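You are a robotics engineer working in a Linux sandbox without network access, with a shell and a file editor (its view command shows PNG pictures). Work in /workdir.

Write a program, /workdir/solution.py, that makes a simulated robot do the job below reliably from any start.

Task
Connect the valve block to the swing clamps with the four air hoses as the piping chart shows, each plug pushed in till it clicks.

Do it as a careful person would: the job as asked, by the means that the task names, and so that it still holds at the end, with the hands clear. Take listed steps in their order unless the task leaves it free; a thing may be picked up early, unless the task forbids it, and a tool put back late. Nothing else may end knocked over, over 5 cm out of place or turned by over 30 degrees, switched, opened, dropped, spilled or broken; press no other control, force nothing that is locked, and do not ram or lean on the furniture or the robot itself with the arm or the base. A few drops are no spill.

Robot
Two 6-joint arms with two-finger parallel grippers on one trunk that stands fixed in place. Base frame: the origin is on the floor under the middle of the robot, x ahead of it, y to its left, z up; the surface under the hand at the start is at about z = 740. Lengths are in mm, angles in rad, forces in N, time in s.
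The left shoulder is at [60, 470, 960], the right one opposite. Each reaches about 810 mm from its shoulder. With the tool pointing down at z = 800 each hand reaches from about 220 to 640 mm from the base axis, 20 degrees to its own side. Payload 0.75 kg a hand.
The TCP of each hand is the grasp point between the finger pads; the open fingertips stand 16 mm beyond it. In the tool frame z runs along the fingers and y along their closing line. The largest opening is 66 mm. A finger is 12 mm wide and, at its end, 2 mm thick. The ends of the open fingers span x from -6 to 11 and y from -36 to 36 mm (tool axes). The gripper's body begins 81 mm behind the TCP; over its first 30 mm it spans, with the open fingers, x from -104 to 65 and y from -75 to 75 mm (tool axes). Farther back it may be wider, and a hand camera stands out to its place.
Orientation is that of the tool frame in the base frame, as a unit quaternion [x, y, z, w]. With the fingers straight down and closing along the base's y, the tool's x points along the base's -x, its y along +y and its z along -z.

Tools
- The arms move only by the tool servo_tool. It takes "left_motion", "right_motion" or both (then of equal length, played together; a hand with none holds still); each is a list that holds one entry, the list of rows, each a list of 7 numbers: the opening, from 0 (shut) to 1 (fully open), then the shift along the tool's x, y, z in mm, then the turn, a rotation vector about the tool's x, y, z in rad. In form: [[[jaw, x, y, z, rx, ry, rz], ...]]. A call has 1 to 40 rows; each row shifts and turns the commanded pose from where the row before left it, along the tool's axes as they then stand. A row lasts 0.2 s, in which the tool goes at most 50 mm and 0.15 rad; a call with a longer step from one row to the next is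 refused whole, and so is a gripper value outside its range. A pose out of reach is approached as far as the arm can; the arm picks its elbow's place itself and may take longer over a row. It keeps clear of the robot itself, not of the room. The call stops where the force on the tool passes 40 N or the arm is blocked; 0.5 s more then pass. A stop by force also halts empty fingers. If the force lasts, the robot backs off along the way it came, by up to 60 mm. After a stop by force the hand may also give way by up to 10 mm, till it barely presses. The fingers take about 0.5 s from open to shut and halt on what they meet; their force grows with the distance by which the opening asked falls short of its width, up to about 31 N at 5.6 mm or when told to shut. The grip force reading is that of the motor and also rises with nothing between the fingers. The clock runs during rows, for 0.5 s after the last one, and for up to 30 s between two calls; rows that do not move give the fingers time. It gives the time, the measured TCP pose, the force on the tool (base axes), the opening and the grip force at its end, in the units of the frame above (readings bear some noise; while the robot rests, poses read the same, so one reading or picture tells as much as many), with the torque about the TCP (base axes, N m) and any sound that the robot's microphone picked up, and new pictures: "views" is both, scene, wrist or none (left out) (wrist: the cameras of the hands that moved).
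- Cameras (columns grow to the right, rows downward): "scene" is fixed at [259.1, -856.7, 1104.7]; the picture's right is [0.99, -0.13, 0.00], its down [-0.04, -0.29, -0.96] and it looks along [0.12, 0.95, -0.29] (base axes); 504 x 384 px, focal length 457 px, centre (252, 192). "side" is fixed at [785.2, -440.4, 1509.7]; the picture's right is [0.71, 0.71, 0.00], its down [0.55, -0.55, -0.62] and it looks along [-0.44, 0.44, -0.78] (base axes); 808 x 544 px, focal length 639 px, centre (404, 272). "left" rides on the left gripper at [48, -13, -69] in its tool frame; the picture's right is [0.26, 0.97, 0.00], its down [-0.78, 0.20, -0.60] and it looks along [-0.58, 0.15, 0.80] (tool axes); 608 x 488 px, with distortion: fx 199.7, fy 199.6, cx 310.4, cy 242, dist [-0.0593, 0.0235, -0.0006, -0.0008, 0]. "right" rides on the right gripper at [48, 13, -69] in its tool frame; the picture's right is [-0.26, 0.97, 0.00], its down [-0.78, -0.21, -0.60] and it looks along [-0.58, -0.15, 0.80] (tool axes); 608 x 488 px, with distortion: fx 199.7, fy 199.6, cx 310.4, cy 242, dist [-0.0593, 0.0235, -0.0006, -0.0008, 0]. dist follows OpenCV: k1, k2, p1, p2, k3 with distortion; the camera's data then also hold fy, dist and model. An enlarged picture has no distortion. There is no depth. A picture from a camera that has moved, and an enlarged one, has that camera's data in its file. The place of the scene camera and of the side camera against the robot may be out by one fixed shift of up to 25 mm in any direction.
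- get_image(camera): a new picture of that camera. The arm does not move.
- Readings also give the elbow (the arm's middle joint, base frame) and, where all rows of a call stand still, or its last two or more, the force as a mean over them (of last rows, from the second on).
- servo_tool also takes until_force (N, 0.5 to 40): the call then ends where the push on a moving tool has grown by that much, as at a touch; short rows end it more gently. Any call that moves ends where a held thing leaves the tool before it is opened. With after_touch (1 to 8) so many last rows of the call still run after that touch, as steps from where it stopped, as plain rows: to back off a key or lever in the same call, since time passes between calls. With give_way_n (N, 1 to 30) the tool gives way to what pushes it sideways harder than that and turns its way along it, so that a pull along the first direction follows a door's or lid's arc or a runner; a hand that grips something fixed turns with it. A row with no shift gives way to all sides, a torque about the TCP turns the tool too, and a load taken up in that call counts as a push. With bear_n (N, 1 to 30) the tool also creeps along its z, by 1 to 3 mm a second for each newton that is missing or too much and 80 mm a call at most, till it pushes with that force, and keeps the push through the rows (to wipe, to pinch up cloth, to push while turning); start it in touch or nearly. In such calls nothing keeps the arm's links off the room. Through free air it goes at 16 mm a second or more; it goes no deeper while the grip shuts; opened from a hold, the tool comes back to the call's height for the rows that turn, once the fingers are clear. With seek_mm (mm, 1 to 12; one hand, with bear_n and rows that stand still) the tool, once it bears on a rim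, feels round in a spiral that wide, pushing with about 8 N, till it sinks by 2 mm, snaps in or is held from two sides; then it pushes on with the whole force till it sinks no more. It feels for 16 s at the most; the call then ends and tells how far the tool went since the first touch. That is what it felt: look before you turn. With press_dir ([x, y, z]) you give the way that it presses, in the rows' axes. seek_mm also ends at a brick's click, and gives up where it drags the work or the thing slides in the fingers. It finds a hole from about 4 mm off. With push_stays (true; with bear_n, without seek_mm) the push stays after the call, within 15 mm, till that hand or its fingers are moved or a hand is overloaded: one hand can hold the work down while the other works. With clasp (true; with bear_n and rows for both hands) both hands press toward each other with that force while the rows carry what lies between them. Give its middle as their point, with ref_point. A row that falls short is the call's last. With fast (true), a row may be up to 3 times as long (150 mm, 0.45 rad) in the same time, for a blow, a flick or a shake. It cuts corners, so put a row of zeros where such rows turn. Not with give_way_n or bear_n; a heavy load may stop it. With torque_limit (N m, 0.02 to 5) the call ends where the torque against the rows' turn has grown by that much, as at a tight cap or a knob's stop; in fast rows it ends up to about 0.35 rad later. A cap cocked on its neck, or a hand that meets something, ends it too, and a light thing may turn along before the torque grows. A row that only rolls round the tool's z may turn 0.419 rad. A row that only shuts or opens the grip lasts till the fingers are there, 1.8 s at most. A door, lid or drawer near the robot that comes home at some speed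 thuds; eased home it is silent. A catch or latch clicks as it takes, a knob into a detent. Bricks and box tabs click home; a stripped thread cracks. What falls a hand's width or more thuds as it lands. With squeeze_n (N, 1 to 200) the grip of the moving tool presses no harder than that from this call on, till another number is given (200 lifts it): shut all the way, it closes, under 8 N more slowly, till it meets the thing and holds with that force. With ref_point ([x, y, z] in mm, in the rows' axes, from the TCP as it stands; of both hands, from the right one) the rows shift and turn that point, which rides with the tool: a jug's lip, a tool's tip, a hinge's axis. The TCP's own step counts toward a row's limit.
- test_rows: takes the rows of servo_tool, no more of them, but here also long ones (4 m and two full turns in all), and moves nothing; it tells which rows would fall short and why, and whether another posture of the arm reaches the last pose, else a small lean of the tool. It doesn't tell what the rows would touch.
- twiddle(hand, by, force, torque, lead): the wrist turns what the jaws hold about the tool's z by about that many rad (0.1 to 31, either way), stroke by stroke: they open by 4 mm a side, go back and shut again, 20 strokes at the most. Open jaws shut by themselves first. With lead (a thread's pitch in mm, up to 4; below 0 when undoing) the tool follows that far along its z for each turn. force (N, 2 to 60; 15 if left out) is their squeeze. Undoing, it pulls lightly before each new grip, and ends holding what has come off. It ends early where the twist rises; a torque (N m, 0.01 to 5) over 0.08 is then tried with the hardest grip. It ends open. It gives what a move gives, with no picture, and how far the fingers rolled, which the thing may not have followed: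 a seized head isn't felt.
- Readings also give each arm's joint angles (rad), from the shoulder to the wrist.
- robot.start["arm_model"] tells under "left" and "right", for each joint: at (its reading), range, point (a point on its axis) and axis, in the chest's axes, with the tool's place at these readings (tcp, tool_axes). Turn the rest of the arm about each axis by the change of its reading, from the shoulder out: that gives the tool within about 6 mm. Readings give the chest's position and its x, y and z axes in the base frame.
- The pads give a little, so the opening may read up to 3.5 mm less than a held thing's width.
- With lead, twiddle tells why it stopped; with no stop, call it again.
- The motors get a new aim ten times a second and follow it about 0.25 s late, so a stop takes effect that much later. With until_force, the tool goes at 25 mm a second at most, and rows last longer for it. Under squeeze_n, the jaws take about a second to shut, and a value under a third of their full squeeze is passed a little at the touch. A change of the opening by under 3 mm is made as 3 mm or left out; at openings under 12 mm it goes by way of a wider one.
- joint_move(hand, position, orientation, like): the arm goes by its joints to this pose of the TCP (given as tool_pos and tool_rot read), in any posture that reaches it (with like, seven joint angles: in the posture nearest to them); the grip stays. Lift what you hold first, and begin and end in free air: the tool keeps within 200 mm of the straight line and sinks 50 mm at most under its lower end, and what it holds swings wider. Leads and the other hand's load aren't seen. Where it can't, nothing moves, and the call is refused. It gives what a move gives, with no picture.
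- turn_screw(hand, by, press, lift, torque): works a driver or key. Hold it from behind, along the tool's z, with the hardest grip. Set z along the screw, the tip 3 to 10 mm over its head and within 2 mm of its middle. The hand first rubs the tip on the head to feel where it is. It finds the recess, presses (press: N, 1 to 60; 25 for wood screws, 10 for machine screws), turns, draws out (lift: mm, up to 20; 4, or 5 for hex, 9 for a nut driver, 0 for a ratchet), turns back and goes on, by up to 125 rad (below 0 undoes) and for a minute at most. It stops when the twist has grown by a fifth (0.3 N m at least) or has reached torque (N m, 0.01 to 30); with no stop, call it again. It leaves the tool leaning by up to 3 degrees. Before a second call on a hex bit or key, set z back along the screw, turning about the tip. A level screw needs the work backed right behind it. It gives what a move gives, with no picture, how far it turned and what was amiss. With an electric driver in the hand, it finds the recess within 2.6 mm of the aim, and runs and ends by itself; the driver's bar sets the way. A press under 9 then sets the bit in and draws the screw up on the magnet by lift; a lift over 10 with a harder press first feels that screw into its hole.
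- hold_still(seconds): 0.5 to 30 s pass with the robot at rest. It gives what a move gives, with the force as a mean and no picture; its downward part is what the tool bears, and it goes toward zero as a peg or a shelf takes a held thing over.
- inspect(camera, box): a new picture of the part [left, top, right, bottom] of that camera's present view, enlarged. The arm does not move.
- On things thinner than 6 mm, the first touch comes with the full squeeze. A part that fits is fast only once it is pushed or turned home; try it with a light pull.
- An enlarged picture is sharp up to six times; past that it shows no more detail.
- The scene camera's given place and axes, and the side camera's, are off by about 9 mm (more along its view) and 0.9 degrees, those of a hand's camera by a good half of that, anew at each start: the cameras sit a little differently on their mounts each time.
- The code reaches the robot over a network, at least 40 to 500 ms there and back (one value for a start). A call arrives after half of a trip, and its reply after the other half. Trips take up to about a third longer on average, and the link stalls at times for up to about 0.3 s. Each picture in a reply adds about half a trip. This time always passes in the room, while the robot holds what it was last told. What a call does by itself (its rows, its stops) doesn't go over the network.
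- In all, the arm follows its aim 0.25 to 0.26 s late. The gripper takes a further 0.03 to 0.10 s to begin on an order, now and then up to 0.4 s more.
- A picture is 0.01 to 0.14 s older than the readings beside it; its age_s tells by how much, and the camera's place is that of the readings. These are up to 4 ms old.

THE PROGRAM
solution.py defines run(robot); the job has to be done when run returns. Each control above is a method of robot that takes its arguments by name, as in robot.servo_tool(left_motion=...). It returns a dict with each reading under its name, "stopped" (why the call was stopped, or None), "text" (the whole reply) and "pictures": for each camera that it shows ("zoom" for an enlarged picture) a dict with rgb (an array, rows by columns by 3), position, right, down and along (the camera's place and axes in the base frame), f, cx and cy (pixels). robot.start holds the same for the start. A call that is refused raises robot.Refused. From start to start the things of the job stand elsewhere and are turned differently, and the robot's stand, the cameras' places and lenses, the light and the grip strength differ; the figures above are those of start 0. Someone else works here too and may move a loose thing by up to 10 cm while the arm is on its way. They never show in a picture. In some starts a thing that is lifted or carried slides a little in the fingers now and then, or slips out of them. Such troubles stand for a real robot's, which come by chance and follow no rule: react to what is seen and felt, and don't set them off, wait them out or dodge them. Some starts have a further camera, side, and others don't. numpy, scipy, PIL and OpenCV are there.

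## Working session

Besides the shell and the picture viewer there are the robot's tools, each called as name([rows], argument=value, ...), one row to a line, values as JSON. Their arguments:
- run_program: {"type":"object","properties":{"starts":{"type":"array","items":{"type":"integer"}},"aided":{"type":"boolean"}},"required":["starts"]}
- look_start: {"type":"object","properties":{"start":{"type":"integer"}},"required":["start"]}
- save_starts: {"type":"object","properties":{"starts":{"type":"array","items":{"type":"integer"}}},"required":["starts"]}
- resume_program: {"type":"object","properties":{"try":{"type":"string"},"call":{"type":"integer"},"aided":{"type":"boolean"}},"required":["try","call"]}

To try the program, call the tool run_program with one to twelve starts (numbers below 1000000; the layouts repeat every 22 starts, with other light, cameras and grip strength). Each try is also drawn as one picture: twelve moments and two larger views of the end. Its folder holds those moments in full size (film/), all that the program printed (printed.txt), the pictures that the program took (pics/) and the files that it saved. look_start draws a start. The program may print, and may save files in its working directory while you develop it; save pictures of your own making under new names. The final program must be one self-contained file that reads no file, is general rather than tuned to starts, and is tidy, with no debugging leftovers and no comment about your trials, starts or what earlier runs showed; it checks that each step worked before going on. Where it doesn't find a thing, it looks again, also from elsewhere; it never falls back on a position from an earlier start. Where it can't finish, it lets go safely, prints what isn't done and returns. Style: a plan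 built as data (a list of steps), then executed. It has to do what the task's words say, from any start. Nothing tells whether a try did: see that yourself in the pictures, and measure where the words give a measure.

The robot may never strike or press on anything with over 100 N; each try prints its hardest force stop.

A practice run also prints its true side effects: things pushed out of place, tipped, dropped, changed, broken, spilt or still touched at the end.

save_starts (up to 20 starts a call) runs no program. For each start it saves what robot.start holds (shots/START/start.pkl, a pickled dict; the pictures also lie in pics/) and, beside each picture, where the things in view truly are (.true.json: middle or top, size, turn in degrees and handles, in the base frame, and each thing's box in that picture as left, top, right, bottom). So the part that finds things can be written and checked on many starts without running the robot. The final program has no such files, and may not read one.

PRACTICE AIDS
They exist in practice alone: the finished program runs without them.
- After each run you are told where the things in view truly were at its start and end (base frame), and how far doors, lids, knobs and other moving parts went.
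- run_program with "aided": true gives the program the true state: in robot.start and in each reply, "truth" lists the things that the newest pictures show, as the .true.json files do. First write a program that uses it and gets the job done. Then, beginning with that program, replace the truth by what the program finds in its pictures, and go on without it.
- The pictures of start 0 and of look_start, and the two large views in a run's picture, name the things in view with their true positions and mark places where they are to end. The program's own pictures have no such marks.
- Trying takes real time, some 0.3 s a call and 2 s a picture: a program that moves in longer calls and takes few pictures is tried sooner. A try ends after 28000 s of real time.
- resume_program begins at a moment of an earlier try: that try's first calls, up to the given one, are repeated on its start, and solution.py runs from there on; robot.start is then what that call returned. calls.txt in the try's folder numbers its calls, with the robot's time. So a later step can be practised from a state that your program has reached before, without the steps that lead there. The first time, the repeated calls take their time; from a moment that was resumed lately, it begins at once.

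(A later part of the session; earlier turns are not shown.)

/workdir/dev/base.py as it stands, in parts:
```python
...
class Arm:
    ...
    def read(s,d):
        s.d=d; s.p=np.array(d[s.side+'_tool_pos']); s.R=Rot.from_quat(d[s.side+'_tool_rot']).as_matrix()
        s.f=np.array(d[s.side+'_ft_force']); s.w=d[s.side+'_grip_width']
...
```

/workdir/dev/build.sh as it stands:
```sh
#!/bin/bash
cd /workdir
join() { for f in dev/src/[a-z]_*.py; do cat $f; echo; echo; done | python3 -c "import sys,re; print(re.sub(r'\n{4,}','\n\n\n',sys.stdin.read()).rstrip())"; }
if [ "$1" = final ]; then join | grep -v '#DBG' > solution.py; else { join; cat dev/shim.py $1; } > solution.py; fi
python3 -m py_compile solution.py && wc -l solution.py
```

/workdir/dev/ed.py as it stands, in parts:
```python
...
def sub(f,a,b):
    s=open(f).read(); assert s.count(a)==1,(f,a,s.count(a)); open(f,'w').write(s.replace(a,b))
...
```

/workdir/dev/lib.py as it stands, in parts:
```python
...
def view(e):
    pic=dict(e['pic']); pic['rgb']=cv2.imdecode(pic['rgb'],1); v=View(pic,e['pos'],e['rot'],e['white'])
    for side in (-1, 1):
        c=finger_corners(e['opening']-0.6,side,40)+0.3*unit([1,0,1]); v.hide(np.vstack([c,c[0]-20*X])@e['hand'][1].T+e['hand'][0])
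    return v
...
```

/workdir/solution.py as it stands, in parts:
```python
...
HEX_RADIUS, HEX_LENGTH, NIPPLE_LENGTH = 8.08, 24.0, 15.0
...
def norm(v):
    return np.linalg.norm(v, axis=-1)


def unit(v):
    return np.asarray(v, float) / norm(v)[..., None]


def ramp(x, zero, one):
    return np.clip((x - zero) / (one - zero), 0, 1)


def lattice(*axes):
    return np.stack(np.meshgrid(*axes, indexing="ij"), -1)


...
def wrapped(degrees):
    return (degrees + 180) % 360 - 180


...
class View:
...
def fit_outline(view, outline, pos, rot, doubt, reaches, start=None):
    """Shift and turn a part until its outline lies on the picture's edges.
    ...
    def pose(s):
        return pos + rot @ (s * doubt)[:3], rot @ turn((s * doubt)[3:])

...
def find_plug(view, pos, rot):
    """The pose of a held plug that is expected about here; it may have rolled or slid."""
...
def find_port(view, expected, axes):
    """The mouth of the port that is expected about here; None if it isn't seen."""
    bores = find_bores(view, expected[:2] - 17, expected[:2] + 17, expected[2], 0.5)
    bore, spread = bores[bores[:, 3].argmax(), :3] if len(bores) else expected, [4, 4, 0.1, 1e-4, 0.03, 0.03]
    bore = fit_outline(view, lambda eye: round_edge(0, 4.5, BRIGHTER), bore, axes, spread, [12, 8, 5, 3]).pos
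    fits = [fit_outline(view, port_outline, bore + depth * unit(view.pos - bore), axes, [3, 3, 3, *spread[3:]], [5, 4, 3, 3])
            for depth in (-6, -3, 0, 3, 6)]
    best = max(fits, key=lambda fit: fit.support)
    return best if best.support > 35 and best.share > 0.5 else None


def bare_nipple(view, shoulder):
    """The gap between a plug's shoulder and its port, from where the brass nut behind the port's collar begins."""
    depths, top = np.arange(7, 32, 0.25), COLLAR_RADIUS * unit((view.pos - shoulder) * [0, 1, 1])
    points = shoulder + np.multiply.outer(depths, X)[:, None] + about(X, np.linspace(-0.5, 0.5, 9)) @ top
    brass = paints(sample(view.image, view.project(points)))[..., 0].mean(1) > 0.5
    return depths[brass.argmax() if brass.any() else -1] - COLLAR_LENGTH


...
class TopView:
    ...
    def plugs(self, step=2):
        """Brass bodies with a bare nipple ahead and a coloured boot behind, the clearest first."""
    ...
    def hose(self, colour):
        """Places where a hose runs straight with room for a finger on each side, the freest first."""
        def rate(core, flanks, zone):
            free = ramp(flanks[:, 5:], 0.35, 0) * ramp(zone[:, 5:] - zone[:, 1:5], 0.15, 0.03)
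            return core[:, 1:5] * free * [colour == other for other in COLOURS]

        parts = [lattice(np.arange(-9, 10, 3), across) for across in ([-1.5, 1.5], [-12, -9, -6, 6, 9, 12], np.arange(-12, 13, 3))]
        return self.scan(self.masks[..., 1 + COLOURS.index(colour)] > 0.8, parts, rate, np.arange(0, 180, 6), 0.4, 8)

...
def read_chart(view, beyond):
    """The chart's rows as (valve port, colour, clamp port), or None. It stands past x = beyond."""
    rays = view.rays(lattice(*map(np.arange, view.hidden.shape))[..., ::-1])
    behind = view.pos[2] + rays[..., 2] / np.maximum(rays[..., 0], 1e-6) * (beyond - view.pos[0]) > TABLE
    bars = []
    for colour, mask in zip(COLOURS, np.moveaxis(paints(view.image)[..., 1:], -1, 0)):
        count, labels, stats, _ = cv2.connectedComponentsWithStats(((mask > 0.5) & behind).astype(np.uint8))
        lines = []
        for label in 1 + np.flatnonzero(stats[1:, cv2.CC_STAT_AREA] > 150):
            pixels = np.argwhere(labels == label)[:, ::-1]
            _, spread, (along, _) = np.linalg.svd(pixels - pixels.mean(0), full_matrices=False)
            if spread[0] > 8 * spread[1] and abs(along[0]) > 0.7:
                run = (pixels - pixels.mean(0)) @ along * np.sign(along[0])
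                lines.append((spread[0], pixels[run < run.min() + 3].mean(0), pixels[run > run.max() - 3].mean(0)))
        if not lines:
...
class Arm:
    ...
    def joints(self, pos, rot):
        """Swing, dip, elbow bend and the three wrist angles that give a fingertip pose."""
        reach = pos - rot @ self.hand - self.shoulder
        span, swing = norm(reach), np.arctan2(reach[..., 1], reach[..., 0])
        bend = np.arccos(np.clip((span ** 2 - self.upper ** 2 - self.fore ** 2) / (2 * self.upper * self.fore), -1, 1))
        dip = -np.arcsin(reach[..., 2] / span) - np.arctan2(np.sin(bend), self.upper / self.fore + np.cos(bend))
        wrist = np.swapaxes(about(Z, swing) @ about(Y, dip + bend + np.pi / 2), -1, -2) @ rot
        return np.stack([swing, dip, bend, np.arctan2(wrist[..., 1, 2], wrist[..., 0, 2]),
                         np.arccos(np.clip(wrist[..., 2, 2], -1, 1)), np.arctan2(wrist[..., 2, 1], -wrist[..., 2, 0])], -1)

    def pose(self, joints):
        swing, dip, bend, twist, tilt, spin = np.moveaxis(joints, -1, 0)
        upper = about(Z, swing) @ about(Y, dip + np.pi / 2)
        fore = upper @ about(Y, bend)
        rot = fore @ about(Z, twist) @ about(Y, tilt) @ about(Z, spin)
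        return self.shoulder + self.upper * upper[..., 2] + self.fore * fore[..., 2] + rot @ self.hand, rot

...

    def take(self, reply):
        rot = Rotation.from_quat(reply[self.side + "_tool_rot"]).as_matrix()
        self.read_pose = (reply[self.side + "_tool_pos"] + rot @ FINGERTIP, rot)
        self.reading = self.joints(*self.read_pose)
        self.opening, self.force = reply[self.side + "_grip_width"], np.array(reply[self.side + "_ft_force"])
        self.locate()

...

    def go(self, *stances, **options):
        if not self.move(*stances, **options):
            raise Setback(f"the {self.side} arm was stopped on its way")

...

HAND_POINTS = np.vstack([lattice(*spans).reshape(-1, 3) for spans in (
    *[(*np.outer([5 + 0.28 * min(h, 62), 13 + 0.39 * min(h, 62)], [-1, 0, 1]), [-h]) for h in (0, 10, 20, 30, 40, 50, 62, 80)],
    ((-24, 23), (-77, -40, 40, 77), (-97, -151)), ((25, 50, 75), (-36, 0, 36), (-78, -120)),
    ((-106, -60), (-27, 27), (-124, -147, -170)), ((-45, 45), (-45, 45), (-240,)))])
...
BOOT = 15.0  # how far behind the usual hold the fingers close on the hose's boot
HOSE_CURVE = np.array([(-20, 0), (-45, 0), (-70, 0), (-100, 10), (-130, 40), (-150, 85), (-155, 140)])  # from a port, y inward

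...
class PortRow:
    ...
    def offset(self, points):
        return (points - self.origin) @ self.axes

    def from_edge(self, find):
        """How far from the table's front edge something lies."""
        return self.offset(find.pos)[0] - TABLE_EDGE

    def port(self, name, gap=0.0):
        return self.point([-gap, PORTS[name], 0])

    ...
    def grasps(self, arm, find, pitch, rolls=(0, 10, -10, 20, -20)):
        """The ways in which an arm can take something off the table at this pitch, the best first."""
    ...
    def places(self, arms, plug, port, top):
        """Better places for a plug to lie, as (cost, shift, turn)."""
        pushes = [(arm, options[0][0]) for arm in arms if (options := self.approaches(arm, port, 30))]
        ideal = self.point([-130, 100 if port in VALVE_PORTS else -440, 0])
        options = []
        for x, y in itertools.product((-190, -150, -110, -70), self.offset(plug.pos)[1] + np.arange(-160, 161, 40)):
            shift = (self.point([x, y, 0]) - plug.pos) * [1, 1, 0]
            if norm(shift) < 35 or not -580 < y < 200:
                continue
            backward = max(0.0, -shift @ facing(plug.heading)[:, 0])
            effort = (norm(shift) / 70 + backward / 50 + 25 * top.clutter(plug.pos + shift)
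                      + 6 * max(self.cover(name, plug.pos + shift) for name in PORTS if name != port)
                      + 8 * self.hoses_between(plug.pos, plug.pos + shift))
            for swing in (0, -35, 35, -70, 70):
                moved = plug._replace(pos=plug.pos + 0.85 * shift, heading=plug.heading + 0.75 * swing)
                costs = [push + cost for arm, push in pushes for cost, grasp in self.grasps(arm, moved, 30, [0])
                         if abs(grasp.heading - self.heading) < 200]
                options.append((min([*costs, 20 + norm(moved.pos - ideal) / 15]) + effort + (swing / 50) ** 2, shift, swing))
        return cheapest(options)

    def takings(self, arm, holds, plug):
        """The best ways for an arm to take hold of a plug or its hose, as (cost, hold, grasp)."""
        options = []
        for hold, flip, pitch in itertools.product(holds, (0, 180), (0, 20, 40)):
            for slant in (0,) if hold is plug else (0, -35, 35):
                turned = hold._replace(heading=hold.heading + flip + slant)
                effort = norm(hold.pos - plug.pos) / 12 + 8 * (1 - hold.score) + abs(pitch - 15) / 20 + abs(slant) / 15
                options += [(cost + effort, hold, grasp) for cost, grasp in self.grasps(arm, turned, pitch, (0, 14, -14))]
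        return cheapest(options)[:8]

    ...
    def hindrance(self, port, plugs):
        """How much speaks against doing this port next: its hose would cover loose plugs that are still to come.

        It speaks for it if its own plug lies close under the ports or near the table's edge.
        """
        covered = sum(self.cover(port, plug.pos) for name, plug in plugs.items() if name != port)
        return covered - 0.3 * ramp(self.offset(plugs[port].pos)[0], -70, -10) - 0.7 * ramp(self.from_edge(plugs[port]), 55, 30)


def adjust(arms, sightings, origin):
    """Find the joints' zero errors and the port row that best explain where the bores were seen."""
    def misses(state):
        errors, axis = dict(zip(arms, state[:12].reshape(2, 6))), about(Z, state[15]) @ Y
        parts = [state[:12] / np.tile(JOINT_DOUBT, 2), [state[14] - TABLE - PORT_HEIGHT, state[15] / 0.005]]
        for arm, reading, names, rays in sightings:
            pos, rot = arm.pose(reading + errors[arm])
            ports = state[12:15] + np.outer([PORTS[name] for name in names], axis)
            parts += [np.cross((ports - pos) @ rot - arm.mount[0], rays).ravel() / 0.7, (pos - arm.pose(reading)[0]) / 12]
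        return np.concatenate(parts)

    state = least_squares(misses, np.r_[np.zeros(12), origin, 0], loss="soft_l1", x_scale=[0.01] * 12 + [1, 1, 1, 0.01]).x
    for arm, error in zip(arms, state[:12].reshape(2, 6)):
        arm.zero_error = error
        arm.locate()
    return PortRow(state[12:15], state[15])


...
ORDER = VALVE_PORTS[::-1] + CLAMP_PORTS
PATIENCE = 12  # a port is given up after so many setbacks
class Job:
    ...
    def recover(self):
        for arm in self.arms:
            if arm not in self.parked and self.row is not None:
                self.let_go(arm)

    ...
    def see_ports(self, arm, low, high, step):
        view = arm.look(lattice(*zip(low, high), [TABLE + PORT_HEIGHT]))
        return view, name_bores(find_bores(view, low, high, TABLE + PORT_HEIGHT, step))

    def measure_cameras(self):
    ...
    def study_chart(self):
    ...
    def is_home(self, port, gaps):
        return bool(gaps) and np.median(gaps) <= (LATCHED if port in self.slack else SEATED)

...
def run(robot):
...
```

```bash
cd /workdir; sed -n 900,1413p solution.py
```

```text
        free = self.arm.move(stance, force=self.arm.bearable(self.axes @ force), **options)
        if self.arm.opening < BOOT_WIDTHS[0]:
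            raise Setback("the plug has slipped out of the fingers")
        return free

    def measure(self):
        """Find the plug in the fingers, and the port, in one picture."""
        arm = self.arm
        pos, rot = arm.pos + arm.rot @ self.held.pos, arm.rot @ self.held.rot
        view = arm.look(np.vstack([box_around(pos - 10 * rot[:, 0], 17), box_around(self.bore, 14)]))
        plug, port = find_plug(view, pos, rot), find_port(view, self.bore - AIM_OFFSET, self.axes)
        if plug.share < 0.4:
            raise Setback("the plug sits askew in the fingers")
        self.held = plug._replace(pos=(plug.pos - arm.pos) @ arm.rot, rot=arm.rot.T @ plug.rot)
        if port:
            self.bore = port.pos + AIM_OFFSET

    def enter(self):
        """Home in on the bore and feel the nipple into it."""
        self.measure()
        for gap in STAND_OFFS[1:]:
            self.steer(-gap * X, step=gap / 2)
            self.measure()
        for miss in SEARCH_PATTERN:
            self.steer(-6 * X, step=3, learn=0.5)
            self.measure()
            for depth in (-3.5, -1):
                self.steer([depth, *miss], step=2, learn=0.3)
            for depth, force in ((2.5, 3), (5, 7)):
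                self.steer([depth, *miss], force * X, step=2, learn=0)
            if self.inside(3):
                self.steer(self.tip() + X, 13 * X - Z, step=8, learn=0)
            if self.inside(HALF_IN - 3):
                return
            self.steer([-4, *self.tip()[1:]], step=4, learn=0)
        self.steer(-20 * X, step=6, learn=0)
        raise Setback(f"the plug does not find its way into port {self.port}")

    def push(self, rising, steady, slipping=np.inf):
        """Push with the rising forces, rock the plug under the steady ones, and tell whether it has clicked home.

        Past the depth given as slipping, only the fingers move.
        """
        clicks = self.arm.clicks
        for force, (y, z, *tilt) in [*itertools.product(rising, ROCKING[:1]), *itertools.product(steady, ROCKING)]:
            free = self.steer(self.tip() + X, (force, y, z), tilt, step=8, learn=0)
            if self.arm.clicks > clicks or not free or self.tip()[0] > slipping:
                break
        self.steer(self.tip(), 2 * X, step=8, learn=0)
        return self.arm.clicks > clicks and self.holds()

    def holds(self):
        """Try the plug with a light pull, and press it to its stop again."""
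        depth = self.tip()[0]
        self.steer(self.tip() - X, -2 * X, step=5, learn=0)
        drawn_out = depth - self.tip()[0]
        self.steer(self.tip() + X, 15 * X, step=5, learn=0)
        self.steer(self.tip(), 2 * X, step=5, learn=0)
        return drawn_out < 2.5

    def push_by_hexagon(self):
        """Tells whether the plug is home; else it sits half in the port and takes more force than the grip gives."""
        return self.push([18], [20, 21.5], NIPPLE_LENGTH + 1)

    def get_behind(self):
        """Close the fingers behind the hexagon of the plug in the port, where they can't slip. Tells whether they did."""
        shoulder, sightings = self.axes[:, 0] * (HALF_IN - NIPPLE_LENGTH) - AIM_OFFSET, []
        for above in (28, 12, 0):
            self.steer((HALF_IN - 2) * X + above * about(X, np.radians(self.nominal[5])) @ Z, step=8, learn=0.7)
            plug = find_plug(self.arm.look(box_around(self.bore - 18 * X, 26)), self.bore + shoulder, self.axes)
            if plug.share < 0.5:
                return False
            sightings.append(plug.pos - shoulder)
            self.bore = np.median(sightings, 0)
        self.steer((HALF_IN - 2) * X, step=3, learn=0.5)
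        self.arm.grip(0.0)
        return BOOT_WIDTHS[0] < self.arm.opening < PLUG_WIDTHS[1]


# ---------------------------------------------------------------- the job

# Stances to look from. Those for the ports are given for the left arm, from the middle of its four ports.
SEARCH_VIEWS = [(330, 180, 890, 10, 45, 0), (340, 0, 900, 0, 45, 0), (400, 150, 950, 10, 50, 0), (280, 250, 880, 10, 45, 0)]
PORT_VIEWS = [(-90, 30, 70, 0, 35, 0), (-120, -20, 80, 45, 35, -20), (-130, 70, 80, 30, 25, -20),
              (-200, 80, 170, 10, 55, -10), (-110, 40, 130, 20, 35, 15), (-130, 100, 80, -10, 40, -20)]
TABLE_VIEWS = [(-130, 100, 250, 0, 10, 0), (-90, 180, 185, 10, 20, 0), (-210, 20, 170, 10, 20, 0), (-220, 220, 150, 10, 5, 0)]
PLUG_VIEWS = [(-110, 30, 110, 0, 30, 0), (-70, 60, 120, 30, 15, 0), (-140, -10, 130, 20, 35, -10)]
CHART_VIEWS = [(-130, 70, 165, 5, 70, 0), (-170, 70, 200, 0, 78, 0), (-110, 0, 220, 10, 75, 0), (-180, 150, 150, 0, 70, 0)]
PICK_OPENING, RELEASE_OPENING = 24.0, 26.0
# Openings for fingers that stand too high: they shove a plug's neighbour off, or close in on a hose
NUDGES = {"plug": (PICK_OPENING + 12, PICK_OPENING), "hose": (13.0,)}
SEATED, LATCHED = 1.6, 3.5  # the widest gap between port and plug: right home, and within the latch's play
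ORDER = VALVE_PORTS[::-1] + CLAMP_PORTS
PATIENCE = 12  # a port is given up after so many setbacks


class Job:
    def __init__(self, robot):
        self.arms = [Arm(robot, "left"), Arm(robot, "right")]
        self.row, self.colours, self.parked = None, {}, set()
        self.setbacks = Counter()
        self.awkward = set()  # ports whose plug is to be moved by its hose first
        self.cleared = set()  # ports whose plug has been moved out of another's way
        self.started = set()  # ports whose plug is in, but not right home
        self.slack = set()  # ports whose plug has clicked, but was then drawn out by the latch's play
        self.checked = set()  # ports seen to be right since anything was last touched

    # ---- getting about

    def route_to(self, arm, goal):
        """Stances that lead to the goal, straight or by way of a higher place; None if there are none."""
        here = arm.stance
        height = max(here[2], goal[2], 900)
        over = np.r_[(here[:2] + goal[:2]) / 2, height, 70 * arm.sign, 15, 0]
        rest = np.array([340, 250 * arm.sign, 980, 70 * arm.sign, 10, 0])
        up = shifted(here, (height - here[2]) * Z)
        for route in ([goal], [over, goal], [up, over, goal], [up, rest, goal]):
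            clear = self.row is None or self.row.clearance(trace([here, *route])) > 0
            if clear and arm.can_follow(route):
                return route
        return None

    def visit(self, arm, stance):
        """Go to a stance, turned aside as far as the wrist needs. Tells whether that could be done."""
        for aside in (0, 15, 30, 45):
            goal = stance + [0, 0, 0, aside * arm.sign, 0, 0]
            route = arm.joint_room(goal[None]) > 0.03 and self.route_to(arm, goal)
            if route:
                arm.go(*route)
                return True
        return False

    def park(self, arm):
        if arm not in self.parked:
            if not self.visit(arm, np.array([330, 430 * arm.sign, 1000, 60 * arm.sign, 10, 0])):
                raise Setback(f"the {arm.side} arm finds no way back")
            self.parked.add(arm)

    def use(self, arm):
        """Get the other arm out of the way."""
        self.park(self.arms[arm.sign > 0])
        self.parked.discard(arm)

    def tour(self, arm, views, side=None):
        """Take the hand to each of the views in turn, yielding at those that it reaches."""
        self.use(arm)
        middle = np.zeros(3) if self.row is None else self.row.point((-60 if (side or arm.sign) > 0 else -307) * Y)
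        for view in views:
            if self.visit(arm, shifted(np.multiply(view, [1, arm.sign] * 3), middle)):
                yield middle

    def let_go(self, arm):
        """Open the fingers and draw the hand away; a plug that is held free is laid down first."""
        self.parked.discard(arm)
        depth = self.row.offset(arm.pos)[0]
        if arm.jaw == 0 and arm.opening > HOSE_WIDTHS[0] and depth < -42:
            for limit in (-110, -90, -70):
                back = shifted(arm.stance, min(0.0, limit - depth) * X)
                down = np.r_[back[:2], LYING + 2, back[3:]]
                if self.row.strain(arm, [back, down]) < np.inf:
                    arm.move(back, down, step=20, learn=0)
                    break
        if arm.jaw < PICK_OPENING:
            arm.grip(RELEASE_OPENING)
        arm.move(shifted(arm.stance, 20 * Z - 8 * arm.rot[:, 2]), step=10)
        arm.move(shifted(arm.stance, max(0.0, TABLE + 125 - arm.pos[2]) * Z - 30 * X))

    def recover(self):
        for arm in self.arms:
            if arm not in self.parked and self.row is not None:
                self.let_go(arm)

    # ---- looking round

    def see_ports(self, arm, low, high, step):
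        view = arm.look(lattice(*zip(low, high), [TABLE + PORT_HEIGHT]))
        return view, name_bores(find_bores(view, low, high, TABLE + PORT_HEIGHT, step))

    def measure_cameras(self):
        for arm in self.arms:
            self.parked.discard(arm)
            arm.go(np.array([350, 300 * arm.sign, 1000, 80 * arm.sign, 5, 0]))
        for arm in self.arms:
            views = [(340, y, 950, 10, 25, 0) for y in (260, 180, 100, 330)]
            if not any(arm.calibrate_camera() > 0.7 for _ in self.tour(arm, views)):
                raise Setback(f"the {arm.side} camera does not make out its fingers")

    def find_ports(self):
        """Find the row of ports, and from several views of it the errors of both arms' joints."""
        self.row = None
        for arm, view in itertools.product(self.arms[::-1], SEARCH_VIEWS):
            for _ in self.tour(arm, [view]):
                named = self.see_ports(arm, (arm.pos[0] + 40, arm.pos[1] - 240), (arm.pos[0] + 290, arm.pos[1] + 240), 1.0)[1]
                if named:
                    self.row = PortRow(np.mean([bore - PORTS[name] * Y for name, bore in named.items()], 0))
            if self.row:
                break
        else:
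            raise Setback("the ports are not in sight")
        sightings = []
        for arm in self.arms[::-1]:
            for middle in self.tour(arm, PORT_VIEWS):
                view, named = self.see_ports(arm, middle[:2] - [50, 130], middle[:2] + [50, 130], 0.5)
                if named:
                    sightings.append((arm, arm.reading, list(named), unit(list(named.values()) - view.pos) @ arm.rot))
            if sum(sighting[0] is arm for sighting in sightings) < 2:
                raise Setback(f"the {arm.side} camera sees too little of the ports")
        self.row = adjust(self.arms, sightings, self.row.origin)

    def study_chart(self):
        for arm in self.arms[::-1]:
            for _ in self.tour(arm, CHART_VIEWS):
                view = arm.look(self.row.point(lattice([200], [-520, 140], [0, 260])))
                rows = read_chart(view, self.row.origin[0] + 70)
                if rows:
                    self.colours = {port: colour for valve, colour, clamp in rows for port in (valve, clamp)}
                    return
        raise Setback("the chart can't be read")

    def see_table(self, arm, middle, half):
        """A picture of the table round a point, and the same laid out flat."""
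        view = arm.look(box_around(middle, [*half, 0]))
        for name in self.row.plugged:
            view.hide(box_around(self.row.port(name, 14), [22, 11, 11]))
        return view, TopView(view, middle, half)

    def anchor(self, port):
        """The port that the other end of this port's hose is in already, if any."""
        return next((name for name in self.row.plugged if self.colours[name] == self.colours[port]), None)

    def survey(self, ports):
        """Look for the loose plugs that belong in these ports. Gives them, and the pictures taken."""
        side, plugs, tops = side_of(ports[0]), {}, []
        for arm in self.arms[::side]:
            if arm.jaw < FULL_OPENING:
                arm.grip(FULL_OPENING)
            for _ in self.tour(arm, TABLE_VIEWS):
                tops.append(self.see_table(arm, np.array([self.row.origin[0] - 110, arm.pos[1], LYING]), (190, 230))[1])
                for plug, port in itertools.product(tops[-1].plugs(), ports):
                    far_end = not self.anchor(port) and side * (self.row.offset(plug.pos)[1] + 200) < 0
                    plug = plug._replace(score=plug.score * (0.5 if far_end else 1))
                    if plug.colour == self.colours[port] and plug.score > (plugs[port].score if port in plugs else 0.2):
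                        plugs[port] = plug
                if all(port in plugs and plugs[port].score > 0.6 for port in ports):
                    return plugs, tops
            if any(plug.score > 0.6 for plug in plugs.values()):
                break
        return plugs, tops

    # ---- handling plugs and hoses

    def begin(self, transfers):
        """Take an arm to the start of the first of these transfers that it can do; None if there is none."""
        for transfer in transfers[:12]:
            arm = transfer.arm
            self.use(arm)
            way = self.route_to(arm, holding(transfer.hold.pos, transfer.grasp, HOVERS[0]))
            if way and arm.can_follow([*way, holding(transfer.hold.pos, transfer.grasp), *transfer.route]):
                if arm.jaw != PICK_OPENING:
                    arm.grip(PICK_OPENING)
                arm.go(*way)
                self.checked.clear()
                return transfer
        return None

    def close_on(self, arm, pos, grasp, widths, what):
        """Lower the fingers to the table round a plug or hose, and shut them on it."""
        goal = holding(pos, grasp)

        def sink(depth, force):
            arm.move(shifted(goal, max(0.0, arm.pos[2] - goal[2] - depth) * Z), step=4, force=-force * Z, learn=0)

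        arm.move(holding(pos, grasp, 4), step=4, learn=0)
        sink(6, 3)
        if arm.pos[2] - goal[2] > (2.5 + 0.2 * abs(grasp.roll) if what == "plug" else 5):
            for opening in NUDGES[what]:
                arm.grip(opening)
            sink(6, 4)
        if arm.pos[2] - goal[2] > 3:
            sink(0, 1)
        arm.grip(0.0)
        if not widths[0] < arm.opening < widths[1]:
            arm.grip(PICK_OPENING)
            raise Setback(f"the fingers did not close on the {what} alone")

    def pick_plug(self, arm, plug, grasp, tops):
        """Home in on a plug and take it."""
        aside = max((top.leeway(plug, PICK_OPENING) for top in tops), key=abs) * facing(plug.heading)[:, 1]
        for above in HOVERS:
            arm.go(holding(plug.pos + aside, grasp, above), step=max(above / 2, 8))
            view, top = self.see_table(arm, plug.pos, [30 + above / 4] * 2)
            near = [other for other in top.plugs(1) if other.colour == plug.colour and norm(other.pos - plug.pos) < 10 + above / 4
                    and abs(wrapped(other.heading - plug.heading)) < 25]
            plug = near[0] if near and above == HOVERS[0] else plug
            axes = facing(plug.heading)
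            fit = fit_outline(view, plug_outline, plug.pos + axes[:, 0] * HEX_LENGTH / 2, axes, [4, 4, 5, 0.15, 0.1, 0.15],
                              [16, 12, 8, 6, 4, 3, 3])
            if fit.share > (0.3 if near or above < HOVERS[0] else 0.5):
                plug = plug._replace(pos=fit.pos - fit.rot[:, 0] * HEX_LENGTH / 2, heading=heading_of(fit.rot[:, 0]))
            elif not near:
                raise Setback(f"the {plug.colour} plug is no longer where it was")
            grasp = grasp._replace(heading=grasp.heading + crossing(plug.heading, grasp.heading))
        self.close_on(arm, plug.pos + aside, grasp, PLUG_WIDTHS, "plug")

    def pick_hose(self, arm, hold, grasp):
        """Home in on a hose and take it."""
        for above in HOVERS[:2]:
            arm.go(holding(hold.pos, grasp, above), step=above / 2)
            near = [other for other in self.see_table(arm, hold.pos, (35, 35))[1].hose(hold.colour)
                    if abs(crossing(other.heading, grasp.heading)) < 55 and norm(other.pos - hold.pos) < 18]
            if not near:
                raise Setback(f"the {hold.colour} hose is no longer where it was")
            hold = max(near, key=lambda other: other.score - norm(other.pos - hold.pos) / 40)
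        self.close_on(arm, hold.pos, grasp, HOSE_WIDTHS, "hose")

    def plan_drags(self, port, plug, tops):
        """The ways to move a plug. If it is out of sight, the last that is seen of its hose stands for it."""
        side, anchor = side_of(port), self.anchor(port)
        holds = [hold._replace(pos=hold.pos - 4 * Z) for top in tops for hold in top.hose(self.colours[port])
                 if self.row.from_edge(hold) > 0 and not (anchor and norm(hold.pos - self.row.port(anchor)) < 150)]
        if not (plug or holds):
            return []
        end = plug or max(holds, key=lambda hold: side * hold.pos[1])._replace(heading=90.0 * side)
        holds = sorted((hold for hold in holds if norm(hold.pos - end.pos) > 26), key=lambda hold: norm(hold.pos - end.pos))
        holds = [plug] * bool(plug and port not in self.awkward) + holds[:12] + holds[12:42:3]

        def tugs(hold, point):
            leash = HOSE_SPAN - 1.3 * norm(hold.pos - plug.pos) if plug else 0.0
            return anchor and norm(point - self.row.port(anchor)) > max(leash, norm(hold.pos - self.row.port(anchor)))

        return self.row.drags(self.arms, holds, end, self.row.places(self.arms, end, port, tops[0]), tugs)

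    def drag_out(self, port, plug, tops):
        """Bring a plug that is out of reach, or out of sight, to a better place."""
        transfer = self.begin(self.plan_drags(port, plug, tops))
        self.awkward.discard(port)
        if not transfer:
            raise Setback(f"the {self.colours[port]} hose can't be reached")
        arm = transfer.arm
        if transfer.hold is plug:
            self.pick_plug(arm, plug, transfer.grasp, tops)
        else:
            self.pick_hose(arm, transfer.hold, transfer.grasp)
        height = max(0.0, arm.pos[2] - holding(transfer.hold.pos, transfer.grasp)[2])
        arm.go(*shifted(np.array(transfer.route), height * Z), step=15)
        arm.grip(PICK_OPENING)
        self.let_go(arm)

    def secure(self, ports):
        """Bring plugs in from the table's edge, before the hoses that are moved push them over it."""
        plugs, tops = self.survey(ports)
        for port, plug in plugs.items():
            if plug.score > 0.6 and self.row.from_edge(plug) < 40:
                self.drag_out(port, plug, tops)

    def connect(self, port, plug, tops, limit):
        """Take a plug to its port at a cost under the limit, or else to a better place. Tells whether it is in now."""
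        direct = plug and port not in self.awkward and self.row.transfers(self.arms, plug, port)
        transfer = direct and self.begin([option for option in direct if option.cost < limit])
        if not transfer:
            self.drag_out(port, plug, tops)
            return False
        arm = transfer.arm
        try:
            self.pick_plug(arm, plug, transfer.grasp, tops)
            arm.go(*self.row.lifted(arm.stance), step=15)
        except Setback:
            if self.setbacks[port] % 2:
                self.awkward.add(port)
            raise
        arm.go(*transfer.route[3:-1], step=30)
        insertion = Insertion(arm, self.row, port, transfer.route[-1])
        insertion.enter()
        self.started.add(port)
        if insertion.push_by_hexagon():
            self.note_done(port)
        self.let_go(arm)
        return True

    def press_home(self, port):
        """Finish a plug that sits in its port but isn't right home."""
        transfer = self.begin(self.row.pressings(self.arms, port)[self.setbacks[port] % 3:])
        if not transfer:
            raise Setback(f"port {port} can't be reached")
        insertion = Insertion(transfer.arm, self.row, port, transfer.route[-1], BOOT)
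        if insertion.get_behind() and insertion.push([10, 18], [] if port in self.slack else [22, 25]):
            self.note_done(port)
        self.let_go(transfer.arm)
        if port in self.started:
            self.check([port])
        if port not in self.row.plugged:
            raise Setback(f"the plug is not home in port {port}")

    def note_done(self, port):
        self.started.discard(port)
        self.row.plugged.add(port)

    def choose(self, waiting, plugs, tops):
        """The port to connect next. A plug that its hose would cover is dragged out of the way first."""
        clear = {port: plug for port, plug in plugs.items() if plug.score > 0.45}
        port = min(waiting, key=lambda name: (self.row.hindrance(name, clear) if name in clear else 2) + 0.1 * waiting.index(name))
        for name, plug in clear.items():
            if name != port and name not in self.cleared and self.row.cover(port, plug.pos) > 0.6:
                self.cleared.add(name)
                self.drag_out(name, plug, tops)
                return None
        return port

    def bring(self, port, plug, tops):
        """Get a plug into its port, by way of better places on the table if need be."""
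        for limit in (9, 11, 14):
            if self.connect(port, plug, tops, limit + 4 * self.setbacks[port]):
                return
            plugs, tops = self.survey([port])
            plug = plugs.get(port)
        raise Setback(f"the {self.colours[port]} plug stays out of reach")

    def connect_one(self, ports):
        """Connect the one of these ports that it is best to do next."""
        waiting = [port for port in ORDER if port in ports and port not in self.row.plugged and self.setbacks[port] < PATIENCE]
        waiting = [port for port in waiting if self.setbacks[port] // 3 == min(self.setbacks[name] // 3 for name in waiting)]
        port = next((port for port in waiting if port in self.started), None)
        try:
            while waiting and not port:
                plugs, tops = self.survey(waiting)
                port = self.choose(waiting, plugs, tops)
                if port:
                    self.bring(port, plugs.get(port), tops)
            if port in self.started:
                self.press_home(port)
        except Setback:
            self.setbacks[port] += 1
            raise

    def is_home(self, port, gaps):
        return bool(gaps) and np.median(gaps) <= (LATCHED if port in self.slack else SEATED)

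    def see_gaps(self, ports):
        """For each of these ports on one side, sightings of how far the right plug stands out; inf if it is empty."""
        side, gaps = side_of(ports[0]), {port: [] for port in ports}
        for arm in self.arms[::side]:
            if arm.jaw < FULL_OPENING:
                arm.grip(FULL_OPENING)
            for middle in self.tour(arm, PLUG_VIEWS, side):
                view = arm.look(box_around(middle - 20 * X, [45, 100, 0]))
                plugs = TopView(view, middle - 20 * X, (45, 100)).plugs(1)
                for port in ports:
                    seat = self.row.port(port, HEX_LENGTH / 2 + 2)
                    plug = next((plug for plug in plugs if plug.colour == self.colours[port]
                                 and norm(plug.pos - seat) < 12 and abs(plug.heading) < 25), None)
                    if plug:
                        gaps[port].append(bare_nipple(view, find_plug(view, plug.pos + HEX_LENGTH / 2 * X, self.row.axes).pos))
                    elif find_port(view, self.row.port(port), self.row.axes):
                        gaps[port].append(np.inf)
                if all(self.is_home(port, gaps[port]) for port in ports):
                    return gaps
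            if all(gaps.values()):
                break
        return gaps

    def check(self, ports):
        """See that each port holds the plug that the chart names, right home. One that doesn't is done again."""
        if self.checked.issuperset(ports):
            return
        for port, gaps in self.see_gaps(ports).items():
            if self.is_home(port, gaps):
                self.note_done(port)
                self.checked.add(port)
            elif gaps:
                gap = np.median(gaps)
                (self.slack.add if gap <= LATCHED and port in self.row.plugged else self.slack.discard)(port)
                (self.started.add if gap < np.inf else self.started.discard)(port)
                self.row.plugged.discard(port)

    def stand_clear(self):
        for arm in self.arms:
            self.park(arm)


Step = namedtuple("Step", "aim action vital", defaults=[False])
TRIES = 3


def carry_out(step, job):
    """Try a step until it works, letting go after each setback. Tells whether it worked."""
    for _ in range(TRIES):
        try:
            step.action()
            return True
        except (Setback, ValueError, cv2.error) as setback:
            print(f"{step.aim}: {setback}")
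            job.recover()
    return False


def run(robot):
    job = Job(robot)
    valve, clamp = (partial(job.connect_one, ports) for ports in (VALVE_PORTS, CLAMP_PORTS))
    review = [Step("check the clamps", partial(job.check, CLAMP_PORTS)),
              Step("check the valve block", partial(job.check, VALVE_PORTS))]
    repair = [Step("make good a valve port", valve)] * 2 + [Step("make good a clamp port", clamp)] * 2
    plan = [Step("measure the cameras", job.measure_cameras, vital=True),
            Step("find the ports", job.find_ports, vital=True),
            Step("read the chart", job.study_chart, vital=True),
            Step("secure the hoses' far ends", partial(job.secure, CLAMP_PORTS)),
            *[Step("connect a valve port", valve)] * len(VALVE_PORTS),
            *[Step("connect a clamp port", clamp)] * len(CLAMP_PORTS),
            *review, *(repair + review) * 3]
    for step in plan:
        if not carry_out(step, job) and step.vital:
            break
    carry_out(Step("stand clear", job.stand_clear), job)
    missing = [port for port in PORTS if job.row is None or port not in job.row.plugged]
    print("Not connected: port " + ", ".join(missing) if missing else "All four hoses are connected.")
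```

```bash
cd /workdir; cat dev/ed.py; cp -r dev/src dev/src_pre_tidy; cp solution.py dev/sol_pre_tidy.py
cat > /tmp/tidy.py <<'EOF'
exec(open('dev/ed.py').read())
sub(B,'''    fits = [fit_outline(view, port_outline, bore + depth * unit(view.pos - bore), axes, [3, 3, 3, *spread[3:]], [5, 4, 3, 3])
            for depth in (-6, -3, 0, 3, 6)]''','''    fits = [fit_outline(view, port_outline, bore + depth * unit(view.pos - bore), axes, [3, 3, 3, *spread[3:]],
                        [5, 4, 3, 3]) for depth in (-6, -3, 0, 3, 6)]''')
sub(B,'''        parts = [lattice(np.arange(-9, 10, 3), across) for across in ([-1.5, 1.5], [-12, -9, -6, 6, 9, 12], np.arange(-12, 13, 3))]''',
'''        parts = [lattice(np.arange(-9, 10, 3), across)
                 for across in ([-1.5, 1.5], [-12, -9, -6, 6, 9, 12], np.arange(-12, 13, 3))]''')
sub(B,'''        count, labels, stats, _ = cv2.connectedComponentsWithStats(((mask > 0.5)''','''        _, labels, stats, _ = cv2.connectedComponentsWithStats(((mask > 0.5)''')
sub(C,'''                         np.arccos(np.clip(wrist[..., 2, 2], -1, 1)), np.arctan2(wrist[..., 2, 1], -wrist[..., 2, 0])], -1)''',
'''                         np.arccos(np.clip(wrist[..., 2, 2], -1, 1)),
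                         np.arctan2(wrist[..., 2, 1], -wrist[..., 2, 0])], -1)''')
sub(C,'''    def pose(self, joints):
''','''    def pose(self, joints):
        """The fingertip pose that these joint angles give."""
''')
sub(C,'''    def take(self, reply):
''','''    def take(self, reply):
        """Take in the readings of a reply."""
''')
sub(C,'''    def go(self, *stances, **options):
''','''    def go(self, *stances, **options):
        """A move that has to run freely."""
''')
sub(D,'''HAND_POINTS = np.vstack([lattice(*spans).reshape(-1, 3) for spans in (
    *[(*np.outer([5 + 0.28 * min(h, 62), 13 + 0.39 * min(h, 62)], [-1, 0, 1]), [-h]) for h in (0, 10, 20, 30, 40, 50, 62, 80)],
''','''# The hand's hull from the fingertip point: sections through the fingers, then its body, camera and wrist
HAND_POINTS = np.vstack([lattice(*spans).reshape(-1, 3) for spans in (
    *[(*np.outer([5 + 0.28 * min(h, 62), 13 + 0.39 * min(h, 62)], [-1, 0, 1]), [-h])
      for h in (0, 10, 20, 30, 40, 50, 62, 80)],
''')
sub(D,'''HOSE_CURVE = np.array([(-20, 0), (-45, 0), (-70, 0), (-100, 10), (-130, 40), (-150, 85), (-155, 140)])  # from a port, y inward''',
'''# The way that a hose tends to take from its port, with y toward the middle of the row
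HOSE_CURVE = np.array([(-20, 0), (-45, 0), (-70, 0), (-100, 10), (-130, 40), (-150, 85), (-155, 140)])''')
sub(D,'''                options.append((min([*costs, 20 + norm(moved.pos - ideal) / 15]) + effort + (swing / 50) ** 2, shift, swing))''',
'''                onward = min([*costs, 20 + norm(moved.pos - ideal) / 15])
                options.append((onward + effort + (swing / 50) ** 2, shift, swing))''')
sub(D,'''                options += [(cost + effort, hold, grasp) for cost, grasp in self.grasps(arm, turned, pitch, (0, 14, -14))]''',
'''                options += [(cost + effort, hold, grasp)
                            for cost, grasp in self.grasps(arm, turned, pitch, (0, 14, -14))]''')
sub(D,'''        return covered - 0.3 * ramp(self.offset(plugs[port].pos)[0], -70, -10) - 0.7 * ramp(self.from_edge(plugs[port]), 55, 30)''',
'''        own = plugs[port]
        return covered - 0.3 * ramp(self.offset(own.pos)[0], -70, -10) - 0.7 * ramp(self.from_edge(own), 55, 30)''')
sub(D,'''            parts += [np.cross((ports - pos) @ rot - arm.mount[0], rays).ravel() / 0.7, (pos - arm.pose(reading)[0]) / 12]''',
'''            parts += [np.cross((ports - pos) @ rot - arm.mount[0], rays).ravel() / 0.7,
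                      (pos - arm.pose(reading)[0]) / 12]''')
sub(D,'''    state = least_squares(misses, np.r_[np.zeros(12), origin, 0], loss="soft_l1", x_scale=[0.01] * 12 + [1, 1, 1, 0.01]).x''',
'''    state = least_squares(misses, np.r_[np.zeros(12), origin, 0], loss="soft_l1",
                          x_scale=[0.01] * 12 + [1, 1, 1, 0.01]).x''')
sub(I,'''        """Close the fingers behind the hexagon of the plug in the port, where they can't slip. Tells whether they did."""''',
'''        """Take the plug in the port behind its hexagon, where the fingers can't slip. Tells whether that worked."""''')
sub(F,'''SEARCH_VIEWS = [(330, 180, 890, 10, 45, 0), (340, 0, 900, 0, 45, 0), (400, 150, 950, 10, 50, 0), (280, 250, 880, 10, 45, 0)]''',
'''SEARCH_VIEWS = [(330, 180, 890, 10, 45, 0), (340, 0, 900, 0, 45, 0), (400, 150, 950, 10, 50, 0),
                (280, 250, 880, 10, 45, 0)]''')
sub(F,'''(-210, 20, 170, 10, 20, 0), (-220, 220, 150, 10, 5, 0)]''','''(-210, 20, 170, 10, 20, 0),
               (-220, 220, 150, 10, 5, 0)]''')
sub(F,'''(-110, 0, 220, 10, 75, 0), (-180, 150, 150, 0, 70, 0)]''','''(-110, 0, 220, 10, 75, 0),
               (-180, 150, 150, 0, 70, 0)]''')
sub(F,'''class Job:
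    def __init__''','''class Job:
    """The actions that the plan's steps name, and what is known so far of each port."""

    def __init__''')
sub(F,'''    def recover(self):
''','''    def recover(self):
        """Free the hands after a setback."""
''')
sub(F,'''    def see_ports(self, arm, low, high, step):
''','''    def see_ports(self, arm, low, high, step):
        """A picture of the area between two corners, and the ports in it by name."""
''')
sub(F,'''    def measure_cameras(self):
''','''    def measure_cameras(self):
        """Find how each hand's camera sits on its mount."""
''')
sub(F,'''    def study_chart(self):
''','''    def study_chart(self):
        """Read from the chart which colour of hose belongs in each port."""
''')
sub(F,'''                named = self.see_ports(arm, (arm.pos[0] + 40, arm.pos[1] - 240), (arm.pos[0] + 290, arm.pos[1] + 240), 1.0)[1]''',
'''                named = self.see_ports(arm, arm.pos[:2] + [40, -240], arm.pos[:2] + [290, 240], 1.0)[1]''')
sub(F,'''            near = [other for other in top.plugs(1) if other.colour == plug.colour and norm(other.pos - plug.pos) < 10 + above / 4
                    and abs(wrapped(other.heading - plug.heading)) < 25]''',
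'''            near = [other for other in top.plugs(1) if other.colour == plug.colour
                    and norm(other.pos - plug.pos) < 10 + above / 4 and abs(wrapped(other.heading - plug.heading)) < 25]''')
sub(F,'''            fit = fit_outline(view, plug_outline, plug.pos + axes[:, 0] * HEX_LENGTH / 2, axes, [4, 4, 5, 0.15, 0.1, 0.15],
                              [16, 12, 8, 6, 4, 3, 3])''','''            fit = fit_outline(view, plug_outline, plug.pos + axes[:, 0] * HEX_LENGTH / 2, axes,
                              [4, 4, 5, 0.15, 0.1, 0.15], [16, 12, 8, 6, 4, 3, 3])''')
sub(F,'''        holds = sorted((hold for hold in holds if norm(hold.pos - end.pos) > 26), key=lambda hold: norm(hold.pos - end.pos))''',
'''        holds = sorted((hold for hold in holds if norm(hold.pos - end.pos) > 26),
                       key=lambda hold: norm(hold.pos - end.pos))''')
sub(F,'''        port = min(waiting, key=lambda name: (self.row.hindrance(name, clear) if name in clear else 2) + 0.1 * waiting.index(name))''',
'''        port = min(waiting, key=lambda name: (self.row.hindrance(name, clear) if name in clear else 2)
                   + 0.1 * waiting.index(name))''')
sub(F,'''        waiting = [port for port in ORDER if port in ports and port not in self.row.plugged and self.setbacks[port] < PATIENCE]
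        waiting = [port for port in waiting if self.setbacks[port] // 3 == min(self.setbacks[name] // 3 for name in waiting)]''',
'''        rounds = {port: self.setbacks[port] // 3 for port in ORDER
                  if port in ports and port not in self.row.plugged and self.setbacks[port] < PATIENCE}
        waiting = [port for port in rounds if rounds[port] == min(rounds.values())]''')
sub(F,'''        """Connect the one of these ports that it is best to do next."""''','''        """Connect the one of these ports that it is best to do next; one that keeps failing waits for the others."""''')
sub(F,'''                        gaps[port].append(bare_nipple(view, find_plug(view, plug.pos + HEX_LENGTH / 2 * X, self.row.axes).pos))''',
'''                        shoulder = find_plug(view, plug.pos + HEX_LENGTH / 2 * X, self.row.axes).pos
                        gaps[port].append(bare_nipple(view, shoulder))''')
sub(F,'''    def is_home(self, port, gaps):
''','''    def is_home(self, port, gaps):
        """Whether these sightings of the gap before a port show its plug to be home."""
''')
sub(F,'''def run(robot):
''','''def run(robot):
    """Build the plan, carry it out, and say what is left undone."""
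''')
EOF
python3 /tmp/tidy.py && dev/build.sh final && awk 'length>120{print FNR": "length}' solution.py; diff dev/sol_pre_tidy.py solution.py | head -220; grep -n -i -E "DBG|log\(|trial|start [0-9]|open\(|pickle" solution.py
```

```text
A,B,C,D,I,F=['/workdir/dev/src/'+n+'.py' for n in ('a_head','b_vision','c_arm','d_plan','e_insert','f_job')]
def sub(f,a,b):
    s=open(f).read(); assert s.count(a)==1,(f,a,s.count(a)); open(f,'w').write(s.replace(a,b))
def between(f,a,b,new):
    s=open(f).read(); assert s.count(a)==1,(f,a,s.count(a)); i=s.index(a); j=s.index(b,i+1) if b else len(s); open(f,'w').write(s[:i]+new+s[j:])
1441 solution.py
328,329c328,329
<     fits = [fit_outline(view, port_outline, bore + depth * unit(view.pos - bore), axes, [3, 3, 3, *spread[3:]], [5, 4, 3, 3])
<             for depth in (-6, -3, 0, 3, 6)]
---
>     fits = [fit_outline(view, port_outline, bore + depth * unit(view.pos - bore), axes, [3, 3, 3, *spread[3:]],
>                         [5, 4, 3, 3]) for depth in (-6, -3, 0, 3, 6)]
418c418,419
<         parts = [lattice(np.arange(-9, 10, 3), across) for across in ([-1.5, 1.5], [-12, -9, -6, 6, 9, 12], np.arange(-12, 13, 3))]
---
>         parts = [lattice(np.arange(-9, 10, 3), across)
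>                  for across in ([-1.5, 1.5], [-12, -9, -6, 6, 9, 12], np.arange(-12, 13, 3))]
459c460
<         count, labels, stats, _ = cv2.connectedComponentsWithStats(((mask > 0.5) & behind).astype(np.uint8))
---
>         _, labels, stats, _ = cv2.connectedComponentsWithStats(((mask > 0.5) & behind).astype(np.uint8))
514c515,516
<                          np.arccos(np.clip(wrist[..., 2, 2], -1, 1)), np.arctan2(wrist[..., 2, 1], -wrist[..., 2, 0])], -1)
---
>                          np.arccos(np.clip(wrist[..., 2, 2], -1, 1)),
>                          np.arctan2(wrist[..., 2, 1], -wrist[..., 2, 0])], -1)
516a519
>         """The fingertip pose that these joint angles give."""
533a537
>         """Take in the readings of a reply."""
622a627
>         """A move that has to run freely."""
667a673
> # The hand's hull from the fingertip point: sections through the fingers, then its body, camera and wrist
669c675,676
<     *[(*np.outer([5 + 0.28 * min(h, 62), 13 + 0.39 * min(h, 62)], [-1, 0, 1]), [-h]) for h in (0, 10, 20, 30, 40, 50, 62, 80)],
---
>     *[(*np.outer([5 + 0.28 * min(h, 62), 13 + 0.39 * min(h, 62)], [-1, 0, 1]), [-h])
>       for h in (0, 10, 20, 30, 40, 50, 62, 80)],
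676c683,684
< HOSE_CURVE = np.array([(-20, 0), (-45, 0), (-70, 0), (-100, 10), (-130, 40), (-150, 85), (-155, 140)])  # from a port, y inward
---
> # The way that a hose tends to take from its port, with y toward the middle of the row
> HOSE_CURVE = np.array([(-20, 0), (-45, 0), (-70, 0), (-100, 10), (-130, 40), (-150, 85), (-155, 140)])
799c807,808
<                 options.append((min([*costs, 20 + norm(moved.pos - ideal) / 15]) + effort + (swing / 50) ** 2, shift, swing))
---
>                 onward = min([*costs, 20 + norm(moved.pos - ideal) / 15])
>                 options.append((onward + effort + (swing / 50) ** 2, shift, swing))
809c818,819
<                 options += [(cost + effort, hold, grasp) for cost, grasp in self.grasps(arm, turned, pitch, (0, 14, -14))]
---
>                 options += [(cost + effort, hold, grasp)
>                             for cost, grasp in self.grasps(arm, turned, pitch, (0, 14, -14))]
843c853,854
<         return covered - 0.3 * ramp(self.offset(plugs[port].pos)[0], -70, -10) - 0.7 * ramp(self.from_edge(plugs[port]), 55, 30)
---
>         own = plugs[port]
>         return covered - 0.3 * ramp(self.offset(own.pos)[0], -70, -10) - 0.7 * ramp(self.from_edge(own), 55, 30)
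854c865,866
<             parts += [np.cross((ports - pos) @ rot - arm.mount[0], rays).ravel() / 0.7, (pos - arm.pose(reading)[0]) / 12]
---
>             parts += [np.cross((ports - pos) @ rot - arm.mount[0], rays).ravel() / 0.7,
>                       (pos - arm.pose(reading)[0]) / 12]
857c869,870
<     state = least_squares(misses, np.r_[np.zeros(12), origin, 0], loss="soft_l1", x_scale=[0.01] * 12 + [1, 1, 1, 0.01]).x
---
>     state = least_squares(misses, np.r_[np.zeros(12), origin, 0], loss="soft_l1",
>                           x_scale=[0.01] * 12 + [1, 1, 1, 0.01]).x
965c978
<         """Close the fingers behind the hexagon of the plug in the port, where they can't slip. Tells whether they did."""
---
>         """Take the plug in the port behind its hexagon, where the fingers can't slip. Tells whether that worked."""
982c995,996
< SEARCH_VIEWS = [(330, 180, 890, 10, 45, 0), (340, 0, 900, 0, 45, 0), (400, 150, 950, 10, 50, 0), (280, 250, 880, 10, 45, 0)]
---
> SEARCH_VIEWS = [(330, 180, 890, 10, 45, 0), (340, 0, 900, 0, 45, 0), (400, 150, 950, 10, 50, 0),
>                 (280, 250, 880, 10, 45, 0)]
985c999,1000
< TABLE_VIEWS = [(-130, 100, 250, 0, 10, 0), (-90, 180, 185, 10, 20, 0), (-210, 20, 170, 10, 20, 0), (-220, 220, 150, 10, 5, 0)]
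---
> TABLE_VIEWS = [(-130, 100, 250, 0, 10, 0), (-90, 180, 185, 10, 20, 0), (-210, 20, 170, 10, 20, 0),
>                (-220, 220, 150, 10, 5, 0)]
987c1002,1003
< CHART_VIEWS = [(-130, 70, 165, 5, 70, 0), (-170, 70, 200, 0, 78, 0), (-110, 0, 220, 10, 75, 0), (-180, 150, 150, 0, 70, 0)]
---
> CHART_VIEWS = [(-130, 70, 165, 5, 70, 0), (-170, 70, 200, 0, 78, 0), (-110, 0, 220, 10, 75, 0),
>                (-180, 150, 150, 0, 70, 0)]
996a1013,1014
>     """The actions that the plan's steps name, and what is known so far of each port."""
> 
1067a1086
>         """Free the hands after a setback."""
1074a1094
>         """A picture of the area between two corners, and the ports in it by name."""
1078a1099
>         """Find how each hand's camera sits on its mount."""
1092c1113
<                 named = self.see_ports(arm, (arm.pos[0] + 40, arm.pos[1] - 240), (arm.pos[0] + 290, arm.pos[1] + 240), 1.0)[1]
---
>                 named = self.see_ports(arm, arm.pos[:2] + [40, -240], arm.pos[:2] + [290, 240], 1.0)[1]
1109a1131
>         """Read from the chart which colour of hose belongs in each port."""
1191,1192c1213,1214
<             near = [other for other in top.plugs(1) if other.colour == plug.colour and norm(other.pos - plug.pos) < 10 + above / 4
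<                     and abs(wrapped(other.heading - plug.heading)) < 25]
---
>             near = [other for other in top.plugs(1) if other.colour == plug.colour
>                     and norm(other.pos - plug.pos) < 10 + above / 4 and abs(wrapped(other.heading - plug.heading)) < 25]
1195,1196c1217,1218
<             fit = fit_outline(view, plug_outline, plug.pos + axes[:, 0] * HEX_LENGTH / 2, axes, [4, 4, 5, 0.15, 0.1, 0.15],
<                               [16, 12, 8, 6, 4, 3, 3])
---
>             fit = fit_outline(view, plug_outline, plug.pos + axes[:, 0] * HEX_LENGTH / 2, axes,
>                               [4, 4, 5, 0.15, 0.1, 0.15], [16, 12, 8, 6, 4, 3, 3])
1223c1245,1246
<         holds = sorted((hold for hold in holds if norm(hold.pos - end.pos) > 26), key=lambda hold: norm(hold.pos - end.pos))
---
>         holds = sorted((hold for hold in holds if norm(hold.pos - end.pos) > 26),
>                        key=lambda hold: norm(hold.pos - end.pos))
1300c1323,1324
<         port = min(waiting, key=lambda name: (self.row.hindrance(name, clear) if name in clear else 2) + 0.1 * waiting.index(name))
---
>         port = min(waiting, key=lambda name: (self.row.hindrance(name, clear) if name in clear else 2)
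>                    + 0.1 * waiting.index(name))
1318,1320c1342,1345
<         """Connect the one of these ports that it is best to do next."""
<         waiting = [port for port in ORDER if port in ports and port not in self.row.plugged and self.setbacks[port] < PATIENCE]
<         waiting = [port for port in waiting if self.setbacks[port] // 3 == min(self.setbacks[name] // 3 for name in waiting)]
---
>         """Connect the one of these ports that it is best to do next; one that keeps failing waits for the others."""
>         rounds = {port: self.setbacks[port] // 3 for port in ORDER
>                   if port in ports and port not in self.row.plugged and self.setbacks[port] < PATIENCE}
>         waiting = [port for port in rounds if rounds[port] == min(rounds.values())]
1334a1360
>         """Whether these sightings of the gap before a port show its plug to be home."""
1351c1377,1378
<                         gaps[port].append(bare_nipple(view, find_plug(view, plug.pos + HEX_LENGTH / 2 * X, self.row.axes).pos))
---
>                         shoulder = find_plug(view, plug.pos + HEX_LENGTH / 2 * X, self.row.axes).pos
>                         gaps[port].append(bare_nipple(view, shoulder))
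1395a1423
>     """Build the plan, carry it out, and say what is left undone."""
295:    light = np.log(view.image.mean(2) + 0.05)
```

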